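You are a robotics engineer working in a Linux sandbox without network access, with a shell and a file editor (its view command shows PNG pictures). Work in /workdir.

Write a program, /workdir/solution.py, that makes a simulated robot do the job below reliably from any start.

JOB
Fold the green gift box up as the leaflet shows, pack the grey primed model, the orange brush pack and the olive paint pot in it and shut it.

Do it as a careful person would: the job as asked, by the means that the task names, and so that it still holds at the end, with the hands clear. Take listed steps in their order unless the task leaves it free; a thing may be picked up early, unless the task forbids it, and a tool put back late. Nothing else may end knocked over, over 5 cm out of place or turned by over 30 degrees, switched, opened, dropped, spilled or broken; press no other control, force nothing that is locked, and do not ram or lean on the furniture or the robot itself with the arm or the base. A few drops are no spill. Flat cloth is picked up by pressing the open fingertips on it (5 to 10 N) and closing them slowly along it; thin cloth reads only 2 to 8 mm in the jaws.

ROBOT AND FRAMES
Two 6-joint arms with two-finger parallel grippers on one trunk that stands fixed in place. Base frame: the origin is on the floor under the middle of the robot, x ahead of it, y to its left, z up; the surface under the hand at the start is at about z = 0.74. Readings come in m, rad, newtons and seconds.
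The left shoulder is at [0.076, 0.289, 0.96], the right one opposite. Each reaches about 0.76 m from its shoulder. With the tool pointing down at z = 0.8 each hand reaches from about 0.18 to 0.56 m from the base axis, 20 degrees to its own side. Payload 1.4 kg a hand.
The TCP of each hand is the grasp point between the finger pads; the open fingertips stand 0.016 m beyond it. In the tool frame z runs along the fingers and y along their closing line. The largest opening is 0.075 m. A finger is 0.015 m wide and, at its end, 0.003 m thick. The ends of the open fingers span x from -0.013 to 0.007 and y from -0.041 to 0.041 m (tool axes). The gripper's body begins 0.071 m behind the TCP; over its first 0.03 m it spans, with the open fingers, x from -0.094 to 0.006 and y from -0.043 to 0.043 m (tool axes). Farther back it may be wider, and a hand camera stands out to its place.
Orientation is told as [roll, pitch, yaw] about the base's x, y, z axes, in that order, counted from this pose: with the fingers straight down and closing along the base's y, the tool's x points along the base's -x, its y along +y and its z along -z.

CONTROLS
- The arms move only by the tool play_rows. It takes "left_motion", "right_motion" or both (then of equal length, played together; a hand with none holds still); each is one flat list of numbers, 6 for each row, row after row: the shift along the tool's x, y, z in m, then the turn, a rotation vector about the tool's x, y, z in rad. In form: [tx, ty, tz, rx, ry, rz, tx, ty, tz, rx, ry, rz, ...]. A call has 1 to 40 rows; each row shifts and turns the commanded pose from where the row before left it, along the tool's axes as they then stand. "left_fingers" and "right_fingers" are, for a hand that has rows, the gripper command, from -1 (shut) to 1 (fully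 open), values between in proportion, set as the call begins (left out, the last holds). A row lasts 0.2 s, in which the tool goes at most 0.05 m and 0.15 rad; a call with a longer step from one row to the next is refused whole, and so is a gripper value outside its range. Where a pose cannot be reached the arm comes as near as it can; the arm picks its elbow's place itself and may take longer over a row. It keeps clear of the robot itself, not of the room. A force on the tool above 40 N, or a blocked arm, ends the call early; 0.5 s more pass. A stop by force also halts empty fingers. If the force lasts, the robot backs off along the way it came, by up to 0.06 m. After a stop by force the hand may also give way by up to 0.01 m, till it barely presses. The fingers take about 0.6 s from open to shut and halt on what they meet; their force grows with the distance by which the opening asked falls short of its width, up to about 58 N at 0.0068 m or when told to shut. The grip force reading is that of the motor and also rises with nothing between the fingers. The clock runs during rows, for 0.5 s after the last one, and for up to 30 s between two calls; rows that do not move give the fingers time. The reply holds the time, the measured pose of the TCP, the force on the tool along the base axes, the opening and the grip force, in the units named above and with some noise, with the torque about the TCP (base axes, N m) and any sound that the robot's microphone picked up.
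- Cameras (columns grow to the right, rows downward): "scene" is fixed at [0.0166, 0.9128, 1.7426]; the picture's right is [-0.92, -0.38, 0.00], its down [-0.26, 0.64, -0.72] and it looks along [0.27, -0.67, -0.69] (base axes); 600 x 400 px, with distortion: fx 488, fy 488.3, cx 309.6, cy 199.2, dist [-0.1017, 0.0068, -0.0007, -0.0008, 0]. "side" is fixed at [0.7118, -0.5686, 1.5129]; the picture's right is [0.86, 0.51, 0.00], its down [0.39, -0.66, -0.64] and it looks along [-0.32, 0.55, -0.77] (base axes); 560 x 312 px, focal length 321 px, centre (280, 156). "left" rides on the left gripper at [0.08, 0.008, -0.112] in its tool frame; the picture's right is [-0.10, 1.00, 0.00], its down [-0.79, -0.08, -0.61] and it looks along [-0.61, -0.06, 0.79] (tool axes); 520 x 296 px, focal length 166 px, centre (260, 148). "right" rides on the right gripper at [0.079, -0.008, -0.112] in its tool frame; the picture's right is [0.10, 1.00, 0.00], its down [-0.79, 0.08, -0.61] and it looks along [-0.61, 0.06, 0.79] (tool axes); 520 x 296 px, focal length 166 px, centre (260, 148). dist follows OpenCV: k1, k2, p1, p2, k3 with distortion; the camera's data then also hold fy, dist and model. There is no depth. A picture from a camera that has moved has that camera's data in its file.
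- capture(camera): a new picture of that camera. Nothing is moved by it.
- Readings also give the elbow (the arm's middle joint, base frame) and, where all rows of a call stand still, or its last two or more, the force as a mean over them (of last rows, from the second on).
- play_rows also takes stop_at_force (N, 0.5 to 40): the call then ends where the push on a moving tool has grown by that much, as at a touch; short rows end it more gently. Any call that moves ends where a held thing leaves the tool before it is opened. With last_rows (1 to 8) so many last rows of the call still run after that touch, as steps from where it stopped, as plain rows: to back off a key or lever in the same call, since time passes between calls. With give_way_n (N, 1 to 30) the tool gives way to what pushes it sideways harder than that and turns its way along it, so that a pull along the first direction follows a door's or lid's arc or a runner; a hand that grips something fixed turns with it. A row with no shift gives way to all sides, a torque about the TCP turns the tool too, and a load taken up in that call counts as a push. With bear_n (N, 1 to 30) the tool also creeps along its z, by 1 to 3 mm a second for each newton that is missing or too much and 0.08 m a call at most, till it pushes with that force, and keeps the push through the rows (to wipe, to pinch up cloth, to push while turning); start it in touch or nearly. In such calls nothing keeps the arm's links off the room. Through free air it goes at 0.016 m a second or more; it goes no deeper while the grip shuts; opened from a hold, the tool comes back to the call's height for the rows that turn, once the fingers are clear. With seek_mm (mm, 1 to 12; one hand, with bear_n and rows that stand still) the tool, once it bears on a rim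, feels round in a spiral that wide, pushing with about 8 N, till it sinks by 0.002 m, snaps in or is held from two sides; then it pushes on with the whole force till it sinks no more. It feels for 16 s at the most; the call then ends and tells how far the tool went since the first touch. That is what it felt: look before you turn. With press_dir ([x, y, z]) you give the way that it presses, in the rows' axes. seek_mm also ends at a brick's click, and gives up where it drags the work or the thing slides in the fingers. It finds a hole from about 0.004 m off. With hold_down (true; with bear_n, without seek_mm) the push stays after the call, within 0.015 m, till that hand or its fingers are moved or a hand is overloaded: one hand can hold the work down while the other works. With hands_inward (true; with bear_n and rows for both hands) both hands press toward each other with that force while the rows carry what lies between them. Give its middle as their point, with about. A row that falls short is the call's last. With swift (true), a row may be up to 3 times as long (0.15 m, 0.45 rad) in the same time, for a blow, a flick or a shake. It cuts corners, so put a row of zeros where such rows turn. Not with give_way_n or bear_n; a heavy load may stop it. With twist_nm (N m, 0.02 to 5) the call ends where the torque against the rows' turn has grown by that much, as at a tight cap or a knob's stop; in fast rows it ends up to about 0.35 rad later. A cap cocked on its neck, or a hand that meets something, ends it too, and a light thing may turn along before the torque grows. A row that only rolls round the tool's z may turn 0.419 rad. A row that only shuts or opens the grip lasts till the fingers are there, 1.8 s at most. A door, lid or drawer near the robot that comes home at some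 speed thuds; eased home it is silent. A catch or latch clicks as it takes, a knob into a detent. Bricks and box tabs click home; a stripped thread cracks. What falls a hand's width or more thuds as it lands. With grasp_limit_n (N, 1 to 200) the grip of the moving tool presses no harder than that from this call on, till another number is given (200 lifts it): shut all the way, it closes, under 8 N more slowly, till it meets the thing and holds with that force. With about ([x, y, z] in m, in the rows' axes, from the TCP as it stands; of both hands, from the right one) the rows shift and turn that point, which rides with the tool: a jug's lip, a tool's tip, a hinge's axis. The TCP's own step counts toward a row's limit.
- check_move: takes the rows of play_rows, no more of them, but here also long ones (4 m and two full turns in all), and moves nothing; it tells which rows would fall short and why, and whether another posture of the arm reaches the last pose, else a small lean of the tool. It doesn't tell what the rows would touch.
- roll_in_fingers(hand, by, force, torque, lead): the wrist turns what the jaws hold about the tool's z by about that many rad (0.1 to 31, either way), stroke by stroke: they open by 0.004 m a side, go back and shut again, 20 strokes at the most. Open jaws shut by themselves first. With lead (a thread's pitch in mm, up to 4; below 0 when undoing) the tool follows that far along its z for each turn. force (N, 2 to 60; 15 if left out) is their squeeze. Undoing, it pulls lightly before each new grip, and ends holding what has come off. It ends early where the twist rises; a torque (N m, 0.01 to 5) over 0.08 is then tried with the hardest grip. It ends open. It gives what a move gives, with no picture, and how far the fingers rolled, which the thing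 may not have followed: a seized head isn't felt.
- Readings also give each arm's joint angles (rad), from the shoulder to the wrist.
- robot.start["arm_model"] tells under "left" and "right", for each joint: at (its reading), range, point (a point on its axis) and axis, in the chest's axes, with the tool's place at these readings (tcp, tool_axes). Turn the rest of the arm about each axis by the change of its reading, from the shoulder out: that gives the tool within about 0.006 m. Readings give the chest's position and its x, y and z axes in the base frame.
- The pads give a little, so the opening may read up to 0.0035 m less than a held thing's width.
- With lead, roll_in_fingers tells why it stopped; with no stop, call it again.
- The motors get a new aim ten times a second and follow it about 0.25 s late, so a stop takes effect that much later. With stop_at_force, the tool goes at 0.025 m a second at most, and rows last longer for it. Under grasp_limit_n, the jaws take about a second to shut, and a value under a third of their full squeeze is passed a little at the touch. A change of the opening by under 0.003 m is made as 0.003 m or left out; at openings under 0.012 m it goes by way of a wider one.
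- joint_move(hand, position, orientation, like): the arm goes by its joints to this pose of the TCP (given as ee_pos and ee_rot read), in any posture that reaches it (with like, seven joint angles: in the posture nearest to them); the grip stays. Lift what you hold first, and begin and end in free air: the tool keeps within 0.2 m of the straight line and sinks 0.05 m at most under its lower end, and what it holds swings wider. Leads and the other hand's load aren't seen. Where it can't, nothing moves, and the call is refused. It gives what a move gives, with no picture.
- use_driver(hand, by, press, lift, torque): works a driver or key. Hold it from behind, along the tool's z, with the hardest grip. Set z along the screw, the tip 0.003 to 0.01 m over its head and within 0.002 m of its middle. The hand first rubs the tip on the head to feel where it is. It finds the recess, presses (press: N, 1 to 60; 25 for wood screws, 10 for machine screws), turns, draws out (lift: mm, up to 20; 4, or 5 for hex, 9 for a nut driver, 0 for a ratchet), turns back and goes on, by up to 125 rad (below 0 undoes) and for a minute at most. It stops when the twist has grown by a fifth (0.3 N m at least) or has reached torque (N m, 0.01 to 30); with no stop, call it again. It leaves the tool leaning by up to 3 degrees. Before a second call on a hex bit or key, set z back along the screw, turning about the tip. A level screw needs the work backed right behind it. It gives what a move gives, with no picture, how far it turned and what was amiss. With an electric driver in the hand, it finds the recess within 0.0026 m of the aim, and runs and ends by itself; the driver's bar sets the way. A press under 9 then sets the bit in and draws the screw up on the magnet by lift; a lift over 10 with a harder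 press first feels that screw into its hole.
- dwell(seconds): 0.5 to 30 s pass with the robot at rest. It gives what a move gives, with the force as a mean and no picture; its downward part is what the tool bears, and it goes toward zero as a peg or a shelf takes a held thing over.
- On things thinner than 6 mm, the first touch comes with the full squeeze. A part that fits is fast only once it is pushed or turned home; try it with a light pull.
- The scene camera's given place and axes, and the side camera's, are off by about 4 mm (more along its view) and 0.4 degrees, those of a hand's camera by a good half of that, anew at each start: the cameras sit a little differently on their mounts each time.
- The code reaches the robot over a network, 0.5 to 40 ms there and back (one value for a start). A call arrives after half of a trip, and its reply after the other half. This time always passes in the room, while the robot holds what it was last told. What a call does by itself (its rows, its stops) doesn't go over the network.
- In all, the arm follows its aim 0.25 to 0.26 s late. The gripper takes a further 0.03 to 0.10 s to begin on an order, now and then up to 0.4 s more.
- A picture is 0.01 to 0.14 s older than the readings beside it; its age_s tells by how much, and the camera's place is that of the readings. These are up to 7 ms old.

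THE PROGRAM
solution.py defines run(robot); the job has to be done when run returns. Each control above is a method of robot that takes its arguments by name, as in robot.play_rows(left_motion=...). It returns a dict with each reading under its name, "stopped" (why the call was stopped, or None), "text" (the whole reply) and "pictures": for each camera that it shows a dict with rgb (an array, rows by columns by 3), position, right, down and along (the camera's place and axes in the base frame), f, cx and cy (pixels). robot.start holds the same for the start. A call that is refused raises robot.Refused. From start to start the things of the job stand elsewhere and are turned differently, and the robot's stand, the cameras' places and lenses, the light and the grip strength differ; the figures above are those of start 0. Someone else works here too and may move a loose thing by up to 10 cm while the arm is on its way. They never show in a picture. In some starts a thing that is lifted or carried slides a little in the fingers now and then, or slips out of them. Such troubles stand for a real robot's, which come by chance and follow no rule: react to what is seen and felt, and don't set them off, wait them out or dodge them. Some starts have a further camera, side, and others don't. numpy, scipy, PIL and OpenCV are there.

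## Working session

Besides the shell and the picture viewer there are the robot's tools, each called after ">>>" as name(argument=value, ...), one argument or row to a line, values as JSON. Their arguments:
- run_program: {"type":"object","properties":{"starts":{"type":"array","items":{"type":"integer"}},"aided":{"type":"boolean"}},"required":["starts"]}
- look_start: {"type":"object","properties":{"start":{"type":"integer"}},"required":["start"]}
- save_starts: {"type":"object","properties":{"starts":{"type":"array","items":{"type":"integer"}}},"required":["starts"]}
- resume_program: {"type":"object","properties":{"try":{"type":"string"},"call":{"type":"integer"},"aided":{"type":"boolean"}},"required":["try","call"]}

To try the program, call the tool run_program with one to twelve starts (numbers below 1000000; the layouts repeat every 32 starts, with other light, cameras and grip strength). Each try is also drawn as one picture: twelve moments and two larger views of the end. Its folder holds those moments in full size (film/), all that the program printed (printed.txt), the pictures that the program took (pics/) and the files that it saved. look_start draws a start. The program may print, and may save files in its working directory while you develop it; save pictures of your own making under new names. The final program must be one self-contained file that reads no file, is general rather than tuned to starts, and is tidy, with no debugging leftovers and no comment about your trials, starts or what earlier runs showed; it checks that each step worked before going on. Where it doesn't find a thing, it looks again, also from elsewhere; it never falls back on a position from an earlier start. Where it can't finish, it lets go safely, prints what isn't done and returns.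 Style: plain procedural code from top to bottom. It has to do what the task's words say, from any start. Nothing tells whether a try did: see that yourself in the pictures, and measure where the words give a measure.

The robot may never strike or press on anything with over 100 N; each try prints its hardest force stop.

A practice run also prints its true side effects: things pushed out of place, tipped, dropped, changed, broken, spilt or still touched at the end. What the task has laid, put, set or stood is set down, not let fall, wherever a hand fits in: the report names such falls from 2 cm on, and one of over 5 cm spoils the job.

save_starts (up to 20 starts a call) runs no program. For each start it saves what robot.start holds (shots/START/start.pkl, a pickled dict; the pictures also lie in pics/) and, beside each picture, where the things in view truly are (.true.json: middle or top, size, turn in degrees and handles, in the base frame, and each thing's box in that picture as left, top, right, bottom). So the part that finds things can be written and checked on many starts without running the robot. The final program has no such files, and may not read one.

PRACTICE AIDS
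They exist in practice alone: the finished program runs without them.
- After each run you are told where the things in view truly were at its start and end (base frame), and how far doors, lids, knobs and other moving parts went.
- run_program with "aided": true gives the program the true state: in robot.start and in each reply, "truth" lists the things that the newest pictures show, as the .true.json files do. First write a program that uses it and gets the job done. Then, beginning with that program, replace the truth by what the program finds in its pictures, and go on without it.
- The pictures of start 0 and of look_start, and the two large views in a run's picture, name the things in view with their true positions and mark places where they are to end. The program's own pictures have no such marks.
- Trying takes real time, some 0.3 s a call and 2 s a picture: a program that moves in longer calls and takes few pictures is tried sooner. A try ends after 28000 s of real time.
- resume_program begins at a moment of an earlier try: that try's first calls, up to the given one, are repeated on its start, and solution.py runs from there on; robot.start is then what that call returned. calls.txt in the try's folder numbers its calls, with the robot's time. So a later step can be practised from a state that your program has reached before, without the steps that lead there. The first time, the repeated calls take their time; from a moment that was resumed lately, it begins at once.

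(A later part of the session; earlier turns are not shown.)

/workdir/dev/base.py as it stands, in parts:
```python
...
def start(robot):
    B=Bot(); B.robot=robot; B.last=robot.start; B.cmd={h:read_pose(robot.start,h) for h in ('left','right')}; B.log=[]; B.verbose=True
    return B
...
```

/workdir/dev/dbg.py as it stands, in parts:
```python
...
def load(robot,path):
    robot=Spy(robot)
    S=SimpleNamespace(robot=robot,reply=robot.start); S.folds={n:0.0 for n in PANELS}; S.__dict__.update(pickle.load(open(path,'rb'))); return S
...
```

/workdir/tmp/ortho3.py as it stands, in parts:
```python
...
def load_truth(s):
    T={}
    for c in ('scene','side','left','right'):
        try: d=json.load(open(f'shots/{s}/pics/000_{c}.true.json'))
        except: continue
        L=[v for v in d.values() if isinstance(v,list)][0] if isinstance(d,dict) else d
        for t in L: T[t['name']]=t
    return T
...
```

View /workdir/start0/pics/000_scene.png

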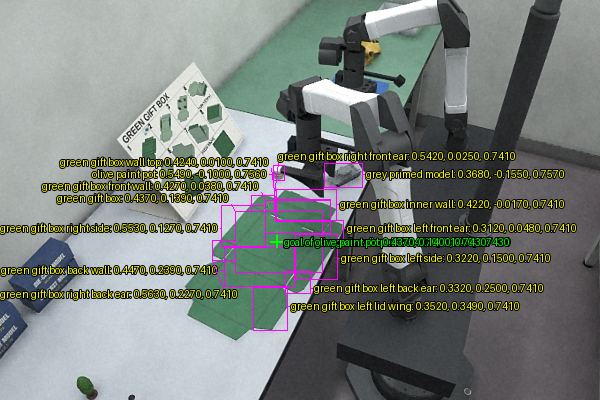

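View /workdir/start0/pics/000_side.png

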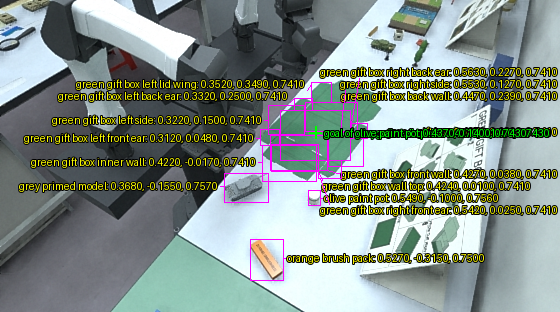

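```bash
cd /workdir; ls tmp | tr '\n' ' '; echo; cat tmp/ortho3.py; cat tmp/edges.py; ls shots/0 shots/0/pics; python3 - <<'E'
import json
d=json.load(open('/workdir/shots/0/pics/000_side.true.json'))
print(type(d), d.keys() if isinstance(d,dict) else len(d))
L=d if isinstance(d,list) else d.get('things')
for t in L[:30]:
    if 'ear' in t['name'] or 'wing' in t['name']: continue
    print(str(t)[:330])
E
```

```text
a.png a.txt b.png b.txt cal.pkl cal.py cal2.py cal3.py crop.py dry edges.py fitcol.py fitcol2.py geo.py k.py kp.py l.txt m.png o1 o1.txt o2 o2.txt ortho.py ortho2.png ortho3.py ortho_raw.png probe.pkl probe2.pkl reach.py s0_left.png s0_right.png s0_scene.png s0_side.png scenes0.png scenes1.png study.py study2.py study3.py study4.py t.py t1.py t2.py t3.py t4.py t5.py why.py 
import sys; sys.path.insert(0,'dev')
exec(open('dev/base.py').read()); exec(open('dev/vis.py').read())
import json
def load_truth(s):
    T={}
    for c in ('scene','side','left','right'):
        try: d=json.load(open(f'shots/{s}/pics/000_{c}.true.json'))
        except: continue
        L=[v for v in d.values() if isinstance(v,list)][0] if isinstance(d,dict) else d
        for t in L: T[t['name']]=t
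    return T
if __name__=='__main__':
  tiles=[]; res=0.0035
  xs=np.arange(1.0,0.0,-res); ys=np.arange(0.85,-0.55,-res); X,Y=np.meshgrid(xs,ys,indexing='ij'); P=np.stack([X,Y,0*X+0.74],-1)
  for s in range(int(sys.argv[1]),int(sys.argv[2])):
    st=pickle.load(open(f'shots/{s}/start.pkl','rb')); ims=[]
    for cam in ('side','scene'):
        c=st['pictures'][cam]; p,R=cam_pose(c); ims.append(sample(c['rgb'],project(c,(P-p)@R)))
    im=np.where((ims[0].astype(int).sum(-1)>ims[1].astype(int).sum(-1)*0.7)[...,None],ims[0],ims[1]).copy()
    px=lambda x,y:(int((0.85-y)/res),int((1.0-x)/res))
    for y in (0.3,-0.3): cv2.circle(im,px(0.06,y),int(0.43/res),(255,0,0),1); cv2.circle(im,px(0.06,y),3,(255,255,0),-1)
    b=load_truth(s)['green gift box']; cv2.putText(im,f"{s}: {b['centre'][0]:.2f} {b['centre'][1]:.2f} {b['yaw']:.0f}",(5,15),0,0.5,(255,255,0),2)
    tiles.append(im)
  rows=[np.hstack(tiles[i:i+4]) for i in range(0,len(tiles),4)]
  cv2.imwrite('tmp/a.png',np.vstack(rows)[...,::-1])
exec(open('tmp/ortho3.py').read().split("if __name__")[0])
tiles=[]; res=0.005
xs=np.arange(0.95,0.1,-res); ys=np.arange(0.75,-0.45,-res); X,Y=np.meshgrid(xs,ys,indexing='ij'); P=np.stack([X,Y,0*X+0.74],-1)
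out=[]
for s in range(32):
    st=pickle.load(open(f'shots/{s}/start.pkl','rb')); ims=[]
    for cam in ('side','scene'):
        c=st['pictures'][cam]; p,R=cam_pose(c); ims.append(sample(c['rgb'],project(c,(P-p)@R)))
    im=np.where((ims[0].astype(int).sum(-1)>ims[1].astype(int).sum(-1)*0.7)[...,None],ims[0],ims[1]).copy()
    g=ims[0].min(-1).astype(float); d=np.clip(g[:-2]-g[2:],0,60); prof=d[:,(ys<0.6)&(ys>-0.15)].mean(1); prof[xs[1:-1]>0.4]=0
    e=xs[1:-1][prof.argmax()]
    b=load_truth(s)['green gift box']; out.append((round(e,3),s,round(b['centre'][0],2),round(b['centre'][1],2),round(b['yaw'])))
    for x in (0.4,0.6,0.8): cv2.line(im,(0,int((0.95-x)/res)),(8,int((0.95-x)/res)),(255,0,0),1)
    cv2.line(im,(0,int((0.95-e)/res)),(20,int((0.95-e)/res)),(255,255,0),1); cv2.circle(im,(int(0.75/res),int(0.55/res)),2,(255,0,0),-1)
    cv2.putText(im,f"{s}: {e:.2f}",(5,15),0,0.45,(255,0,0),1); tiles.append(im)
print(sorted((float(o[0]),)+o[1:] for o in out))
tiles+=[tiles[0]*0]*4
cv2.imwrite('tmp/a.png',np.vstack([np.hstack(tiles[i:i+6]) for i in range(0,36,6)])[...,::-1])
shots/0:
pics
start.pkl

shots/0/pics:
000_left.json
000_left.png
000_left.true.json
000_right.json
000_right.png
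000_right.true.json
000_scene.json
000_scene.png
000_scene.true.json
000_side.json
000_side.png
000_side.true.json
<class 'dict'> dict_keys(['time_s', 'things'])
{'name': 'green gift box', 'centre': [0.437, 0.139, 0.741], 'size': [0.183, 0.153, 0.003], 'yaw': -6.0, 'tilt': 0, 'foot_top_z': [0.74, 0.743], 'box': [280, 110, 350, 160]}
{'name': 'grey primed model', 'centre': [0.368, -0.155, 0.757], 'size': [0.05, 0.134, 0.033], 'yaw': 150.0, 'tilt': 0, 'foot_top_z': [0.74, 0.773], 'box': [224, 173, 268, 202]}
{'name': 'green gift box inside', 'top': [0.437, 0.14, 0.743], 'size': [0.156, 0.116], 'yaw': -6.0}
{'name': 'orange brush pack', 'centre': [0.527, -0.315, 0.75], 'size': [0.1, 0.03, 0.02], 'yaw': -24.0, 'tilt': 0, 'foot_top_z': [0.74, 0.76], 'box': [250, 239, 283, 280]}
{'name': 'olive paint pot', 'centre': [0.549, -0.1, 0.756], 'size': [0.032, 0.032, 0.033], 'yaw': -145.0, 'tilt': 0, 'foot_top_z': [0.74, 0.773], 'box': [308, 190, 320, 205]}
{'name': 'green gift box left side', 'centre': [0.322, 0.15, 0.741], 'moves': 'turns', 'axis': [0.1, 0.99, 0.0], 'pivot': [0.346, 0.148, 0.741], 'now': 0.0, 'shut_open': [90.0, 0.0], 'box': [268, 105, 304, 134]}
{'name': 'green gift box front wall', 'centre': [0.427, 0.038, 0.741], 'moves': 'turns', 'axis': [-0.99, 0.1, 0.0], 'pivot': [0.43, 0.062, 0.741], 'now': -0.0, 'shut_open': [90.0, 0.0], 'box': [270, 135, 327, 170]}
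{'name': 'green gift box wall top', 'centre': [0.424, 0.01, 0.741], 'moves': 'turns', 'axis': [-0.99, 0.1, 0.0], 'pivot': [0.425, 0.014, 0.741], 'now': -0.0, 'shut_open': [90.0, 0.0], 'box': [271, 144, 318, 171]}
{'name': 'green gift box inner wall', 'centre': [0.422, -0.017, 0.741], 'handles': [[0.42, -0.033, 0.741]], 'moves': 'turns', 'axis': [-0.99, 0.1, 0.0], 'pivot': [0.424, 0.007, 0.741], 'now': 0.0, 'shut_open': [90.0, 0.0], 'box': [262, 145, 316, 181]}
{'name': 'green gift box back wall', 'centre': [0.447, 0.239, 0.741], 'moves': 'turns', 'axis': [0.99, -0.1, 0.0], 'pivot': [0.445, 0.215, 0.741], 'now': -0.0, 'shut_open': [90.0, 0.0], 'box': [305, 102, 357, 131]}
{'name': 'green gift box right side', 'centre': [0.553, 0.127, 0.741], 'moves': 'turns', 'axis': [-0.1, -0.99, 0.0], 'pivot': [0.528, 0.13, 0.741], 'now': 0.0, 'shut_open': [90.0, 0.0], 'box': [328, 132, 363, 166]}
```

```bash
cd /workdir; python3 tmp/ortho3.py 0 16 && cp tmp/a.png tmp/lay0.png; python3 tmp/ortho3.py 16 32 && cp tmp/a.png tmp/lay1.png; python3 - <<'E'
exec(open('tmp/ortho3.py').read().split("if __name__")[0])
for s in range(32):
    T=load_truth(s); b=T['green gift box']
    st=pickle.load(open(f'shots/{s}/start.pkl','rb'))
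    o=f"{s:2d} box {b['centre'][0]:.2f} {b['centre'][1]:.2f} {b['yaw']:4.0f} |"
    for n in ('grey primed model','orange brush pack','olive paint pot'):
        t=T.get(n); o+=f" {t['centre'][0]:.2f} {t['centre'][1]:5.2f} {t['yaw']:4.0f} |" if t else ' -- |'
    print(o, ''.join(c[:2] for c in st['pictures']), np.round(st['pictures']['scene']['position'],2))
E
```

```text
 0 box 0.44 0.14   -6 | 0.37 -0.15  150 | 0.53 -0.32  -24 | 0.55 -0.10 -145 | scrilesi [0.02 0.91 1.74]
 1 box 0.52 0.25   12 | 0.43 -0.08 -170 | 0.65 -0.20  149 | 0.51 -0.10 -142 | scrilesi [-0.07 -0.62  1.93]
 2 box 0.37 0.29  172 | 0.50 -0.18  -95 | 0.34 -0.10  -73 | 0.54 -0.11  118 | scrilesi [ 0.13 -0.54  1.61]
 3 box 0.51 0.04   18 | 0.62 -0.25  164 | 0.47 -0.27  -89 | 0.54 -0.27  -40 | scrilesi [ 0.04 -0.83  1.65]
 4 box 0.42 0.36    8 | 0.43  0.03  180 | 0.55  0.13 -157 | 0.36 -0.06  136 | scrilesi [0.02 0.94 1.38]
 5 box 0.51 0.11   11 | 0.56 -0.18  149 | 0.39 -0.26  174 | 0.44 -0.16  -77 | scrilesi [ 0.32 -0.63  1.39]
 6 box 0.39 0.12  -35 | 0.59 -0.11   60 | 0.31 -0.16   -1 | 0.35 -0.25 -167 | scrilesi [0.11 0.81 1.38]
 7 box 0.38 0.16    3 | 0.41 -0.06  140 | 0.25 -0.06  142 | 0.50 -0.09  144 | scrilesi [0.03 0.78 1.34]
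 8 box 0.51 0.10   15 | 0.72 -0.20 -115 | 0.45 -0.13    1 | 0.57 -0.13 -100 | scrilesi [-0.05 -0.89  2.33]
 9 box 0.43 0.23   12 | 0.39 -0.02 -131 | 0.46 -0.16   36 | 0.28  0.04   63 | scrilesi [-0.17  0.74  1.38]
10 box 0.48 0.06   16 | 0.56 -0.26  101 | 0.36 -0.27   88 | 0.49 -0.17 -151 | scrilesi [0.02 0.98 1.53]
11 box 0.37 0.14   11 | 0.56 -0.13 -138 | 0.29 -0.17 -138 | 0.38 -0.15  176 | scrilesi [0.21 0.85 1.43]
12 box 0.50 0.09   19 | 0.57 -0.26  143 | 0.37 -0.23   79 | 0.51 -0.14  -30 | scrilesi [0.17 0.72 1.39]
13 box 0.48 0.04   13 | 0.58 -0.21   63 | 0.42 -0.32 -113 | 0.35 -0.23   38 | scrilesi [-0.04  0.88  1.63]
14 box 0.40 0.13   -2 | 0.49 -0.16   97 | 0.34 -0.14 -150 | 0.60 -0.15  -45 | scrilesi [0.22 0.79 1.46]
15 box 0.47 0.05   -3 | 0.68 -0.16    5 | 0.48 -0.26  -38 | 0.44 -0.17  -47 | scrilesi [-0.05  0.93  1.52]
16 box 0.41 0.20    1 | 0.44 -0.04  165 | 0.45 -0.16 -162 | 0.30 -0.05  106 | scrilesi [-0.05 -0.47  1.7 ]
17 box 0.49 0.09  -24 | 0.66 -0.20   40 | 0.39 -0.15 -130 | 0.42 -0.23   69 | scrilesi [0.24 0.56 1.63]
18 box 0.53 0.24   45 | 0.38 -0.06 -175 | 0.41 -0.24  107 | 0.49 -0.14 -125 | scrilesi [0.09 1.03 1.73]
19 box 0.56 0.18   29 | 0.65 -0.09   10 | 0.49 -0.15 -174 | 0.44 -0.09  146 | scrilesi [0.29 0.68 1.58]
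20 box 0.51 0.24  -23 | 0.73 -0.07  135 | 0.52 -0.09   49 | 0.42 -0.01  -42 | scrilesi [0.44 0.82 1.53]
21 box 0.39 0.11   37 | 0.61 -0.23   91 | 0.31 -0.24 -102 | 0.40 -0.20   37 | scrilesi [0.78 0.68 1.47]
22 box 0.38 0.08    2 | 0.48 -0.14  -62 | 0.32 -0.21    0 | 0.31 -0.15  -64 | scrilesi [0.14 0.63 1.51]
23 box 0.40 0.15   14 | 0.58 -0.21  -24 | 0.43 -0.27  172 | 0.48 -0.17 -175 | scrilesi [0.12 0.74 1.51]
24 box 0.39 0.05   35 | 0.63 -0.19 -103 | 0.40 -0.27 -101 | 0.59 -0.34  168 | scrilesi [0.11 1.07 1.54]
25 box 0.50 0.25  -20 | 0.59 -0.05   16 | 0.44 -0.08   25 | 0.61 -0.16   99 | scrilesi [-0.15 -0.6   1.91]
26 box 0.43 0.25  150 | 0.52 -0.12   60 | 0.35 -0.21  -54 | 0.37 -0.12   54 | scrilesi [0.23 0.69 1.51]
27 box 0.48 0.12   -3 | 0.61 -0.05  138 | 0.45 -0.17  -17 | 0.49 -0.10  -84 | scrilesi [ 0.33 -0.72  1.58]
28 box 0.38 0.22  -14 | 0.38 -0.05 -141 | 0.55 -0.17   15 | 0.34 -0.15  -98 | scrilesi [-0.11  0.82  1.39]
29 box 0.46 0.08    1 | 0.49 -0.27 -101 | 0.39 -0.17   24 | 0.55 -0.17  -37 | scrilesi [0.19 0.69 1.38]
30 box 0.41 0.07  -12 | 0.52 -0.17   39 | 0.31 -0.26 -126 | 0.30 -0.17   30 | scrilesi [ 0.72 -0.43  1.58]
31 box 0.43 0.30   -3 | 0.61 -0.02   62 | 0.43 -0.06  -42 | 0.39  0.04 -171 | scrilesi [ 0.08 -0.42  1.72]
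```

View /workdir/tmp/lay0.png

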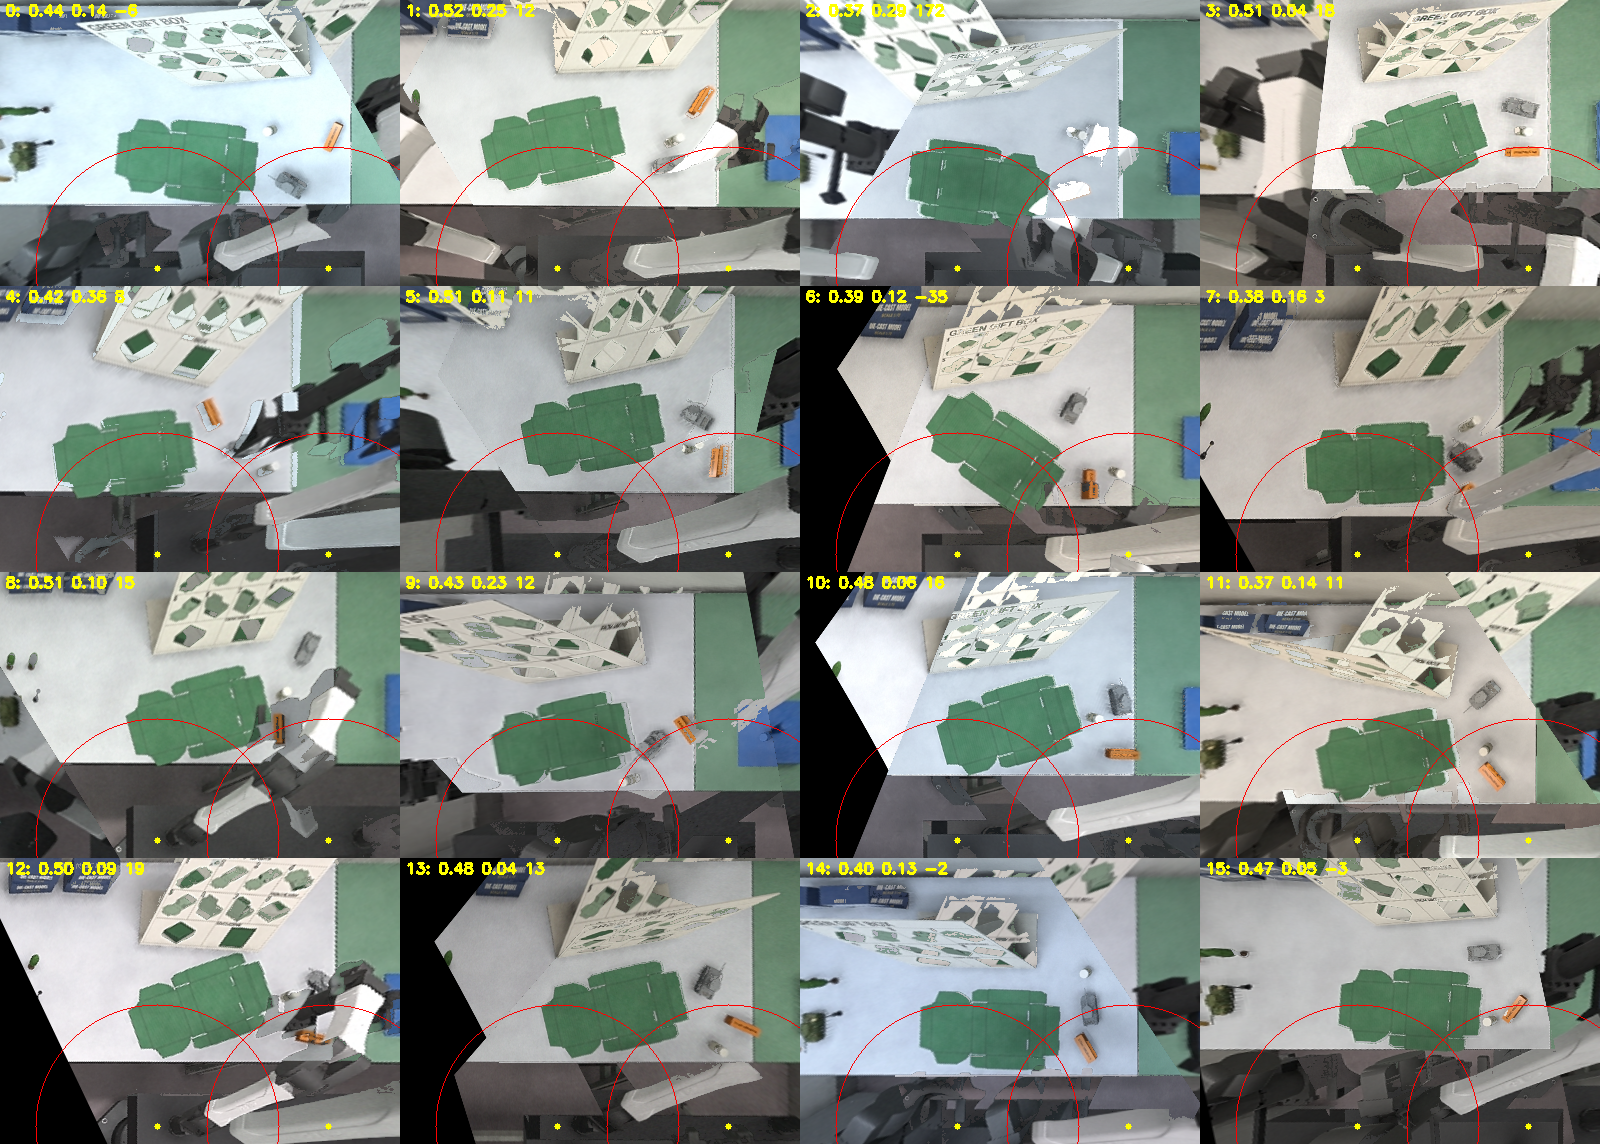

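View /workdir/tmp/lay1.png

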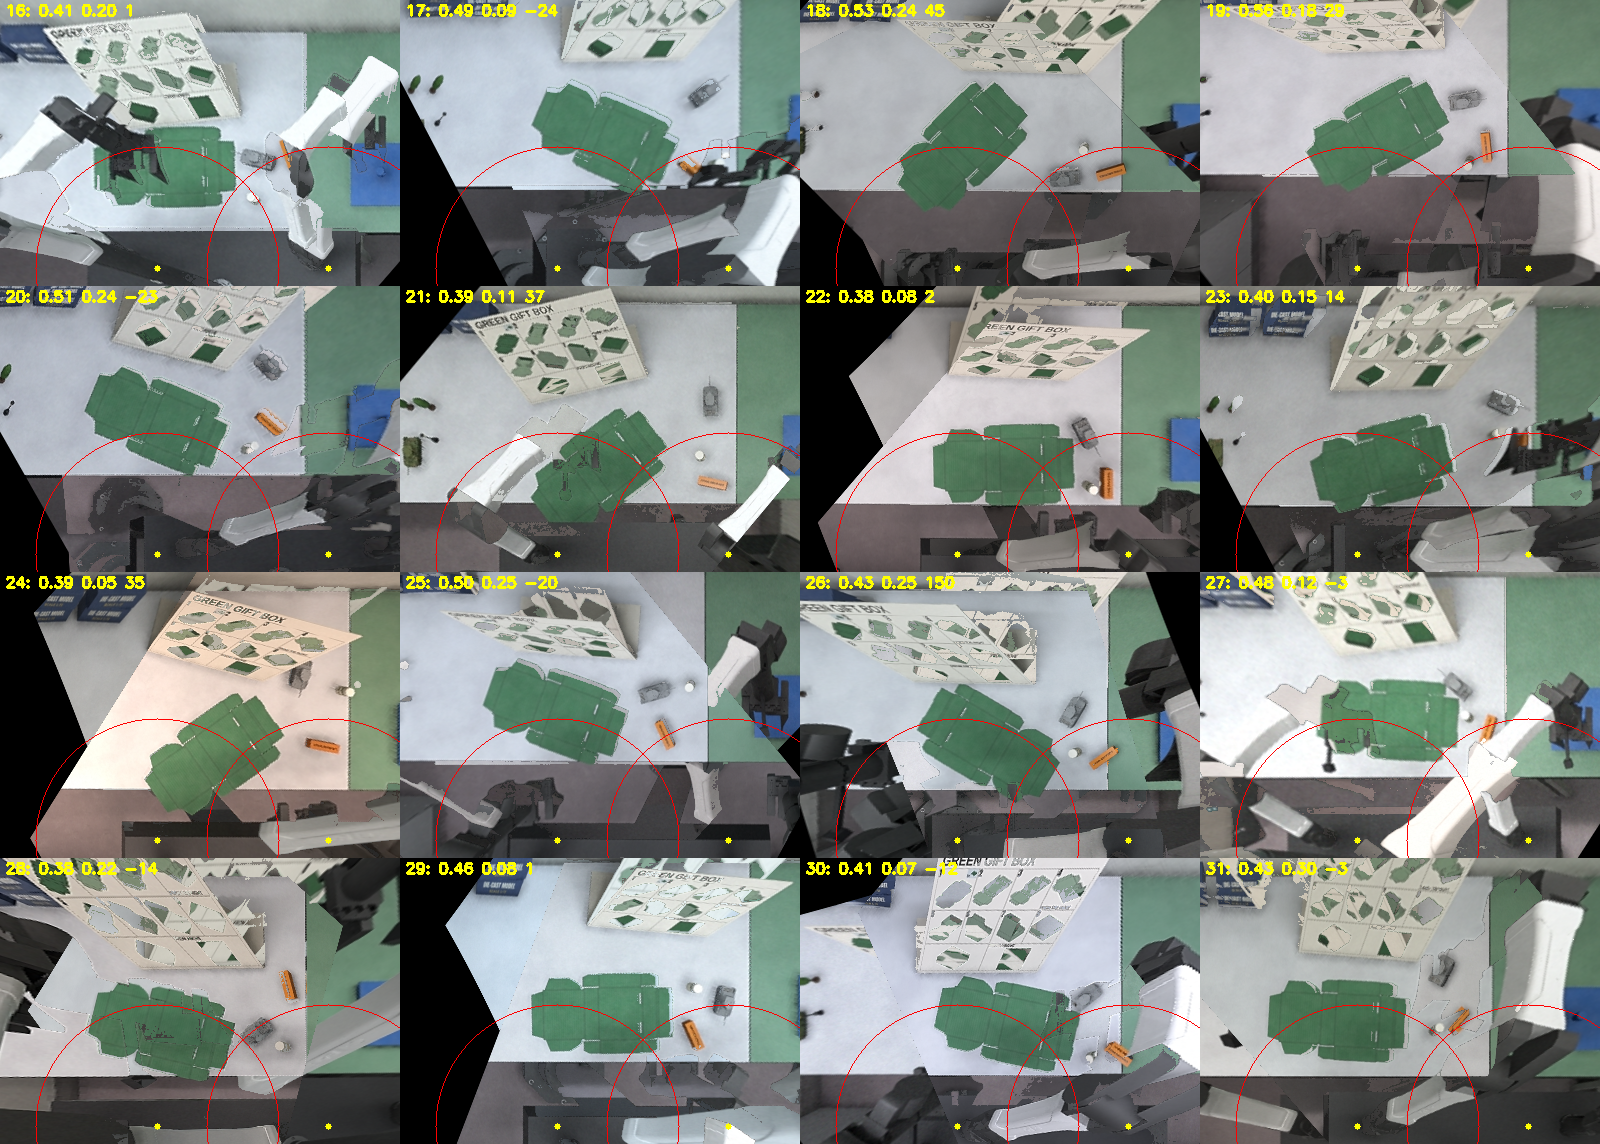

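```bash
cd /workdir; python3 - <<'E'
exec(open('tmp/ortho3.py').read().split("if __name__")[0])
import collections
names=collections.Counter()
for s in range(32):
    T=load_truth(s)
    for n,t in T.items():
        if 'gift' not in n: names[n]+=1
    t=T.get('blue box lid')
    if t and s%3==0: print(s,t['centre'],t['size'],t['yaw'],t['foot_top_z'],T['green gift box']['foot_top_z'])
print(names)
E
for r in 067 076 085; do ls runs/${r}_start22/pics/*.png | wc -l; ls runs/${r}_start22/pics/*_left.png | tail -40 | xargs -n1 basename | tr '\n' ' '; echo;  ls runs/${r}_start22/pics/*_right.png | tail -40 | xargs -n1 basename | tr '\n' ' '; echo; done; cat runs/085_start22/pics/$(ls runs/085_start22/pics | grep right.json | head -1)
```

```text
9 [0.436, -0.445, 0.757] [0.218, 0.218, 0.035] -90.0 [0.74, 0.775] [0.74, 0.743]
27 [0.486, -0.495, 0.757] [0.218, 0.218, 0.035] -90.0 [0.74, 0.775] [0.74, 0.743]
Counter({'grey primed model': 32, 'orange brush pack': 32, 'olive paint pot': 32, 'blue box lid': 9})
41
299_left.png 302_left.png 331_left.png 
279_right.png 283_right.png 289_right.png 308_right.png 312_right.png 316_right.png 344_right.png 347_right.png 350_right.png 353_right.png 356_right.png 359_right.png 362_right.png 365_right.png 368_right.png 
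70
303_left.png 306_left.png 313_left.png 324_left.png 327_left.png 334_left.png 343_left.png 346_left.png 376_left.png 439_left.png 443_left.png 447_left.png 450_left.png 454_left.png 458_left.png 
352_right.png 356_right.png 361_right.png 388_right.png 393_right.png 396_right.png 399_right.png 403_right.png 406_right.png 409_right.png 412_right.png 415_right.png 418_right.png 421_right.png 424_right.png 432_right.png 435_right.png 
30
649_left.png 653_left.png 
612_right.png 616_right.png 619_right.png 622_right.png 625_right.png 629_right.png 632_right.png 635_right.png 638_right.png 641_right.png 644_right.png 
{"position": [0.4394, -0.0101, 0.9443], "right": [0.9502, 0.3086, -0.045], "down": [0.3118, -0.9386, 0.1473], "along": [0.0032, -0.1541, -0.988], "f": 165.7, "cx": 260.0, "cy": 148.0, "age_s": 0.032}
```

```bash
cd /workdir; python3 - <<'E'
import cv2,numpy as np
fs=['067_start22/pics/299_left','067_start22/pics/331_left','076_start22/pics/303_left','076_start22/pics/435_right','076_start22/pics/439_left','085_start22/pics/612_right']
import glob
fs.append(sorted(glob.glob('runs/005_start22/pics/*right.png'))[2][5:-4]); fs.append('../shots/22/pics/000_right'); fs.append('../shots/15/pics/000_right')
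ims=[cv2.imread('runs/'+f+'.png') for f in fs]
cv2.imwrite('tmp/a.png',np.vstack([np.hstack(ims[i:i+3]) for i in (0,3,6)]))
E
```

```text
(no output)
```

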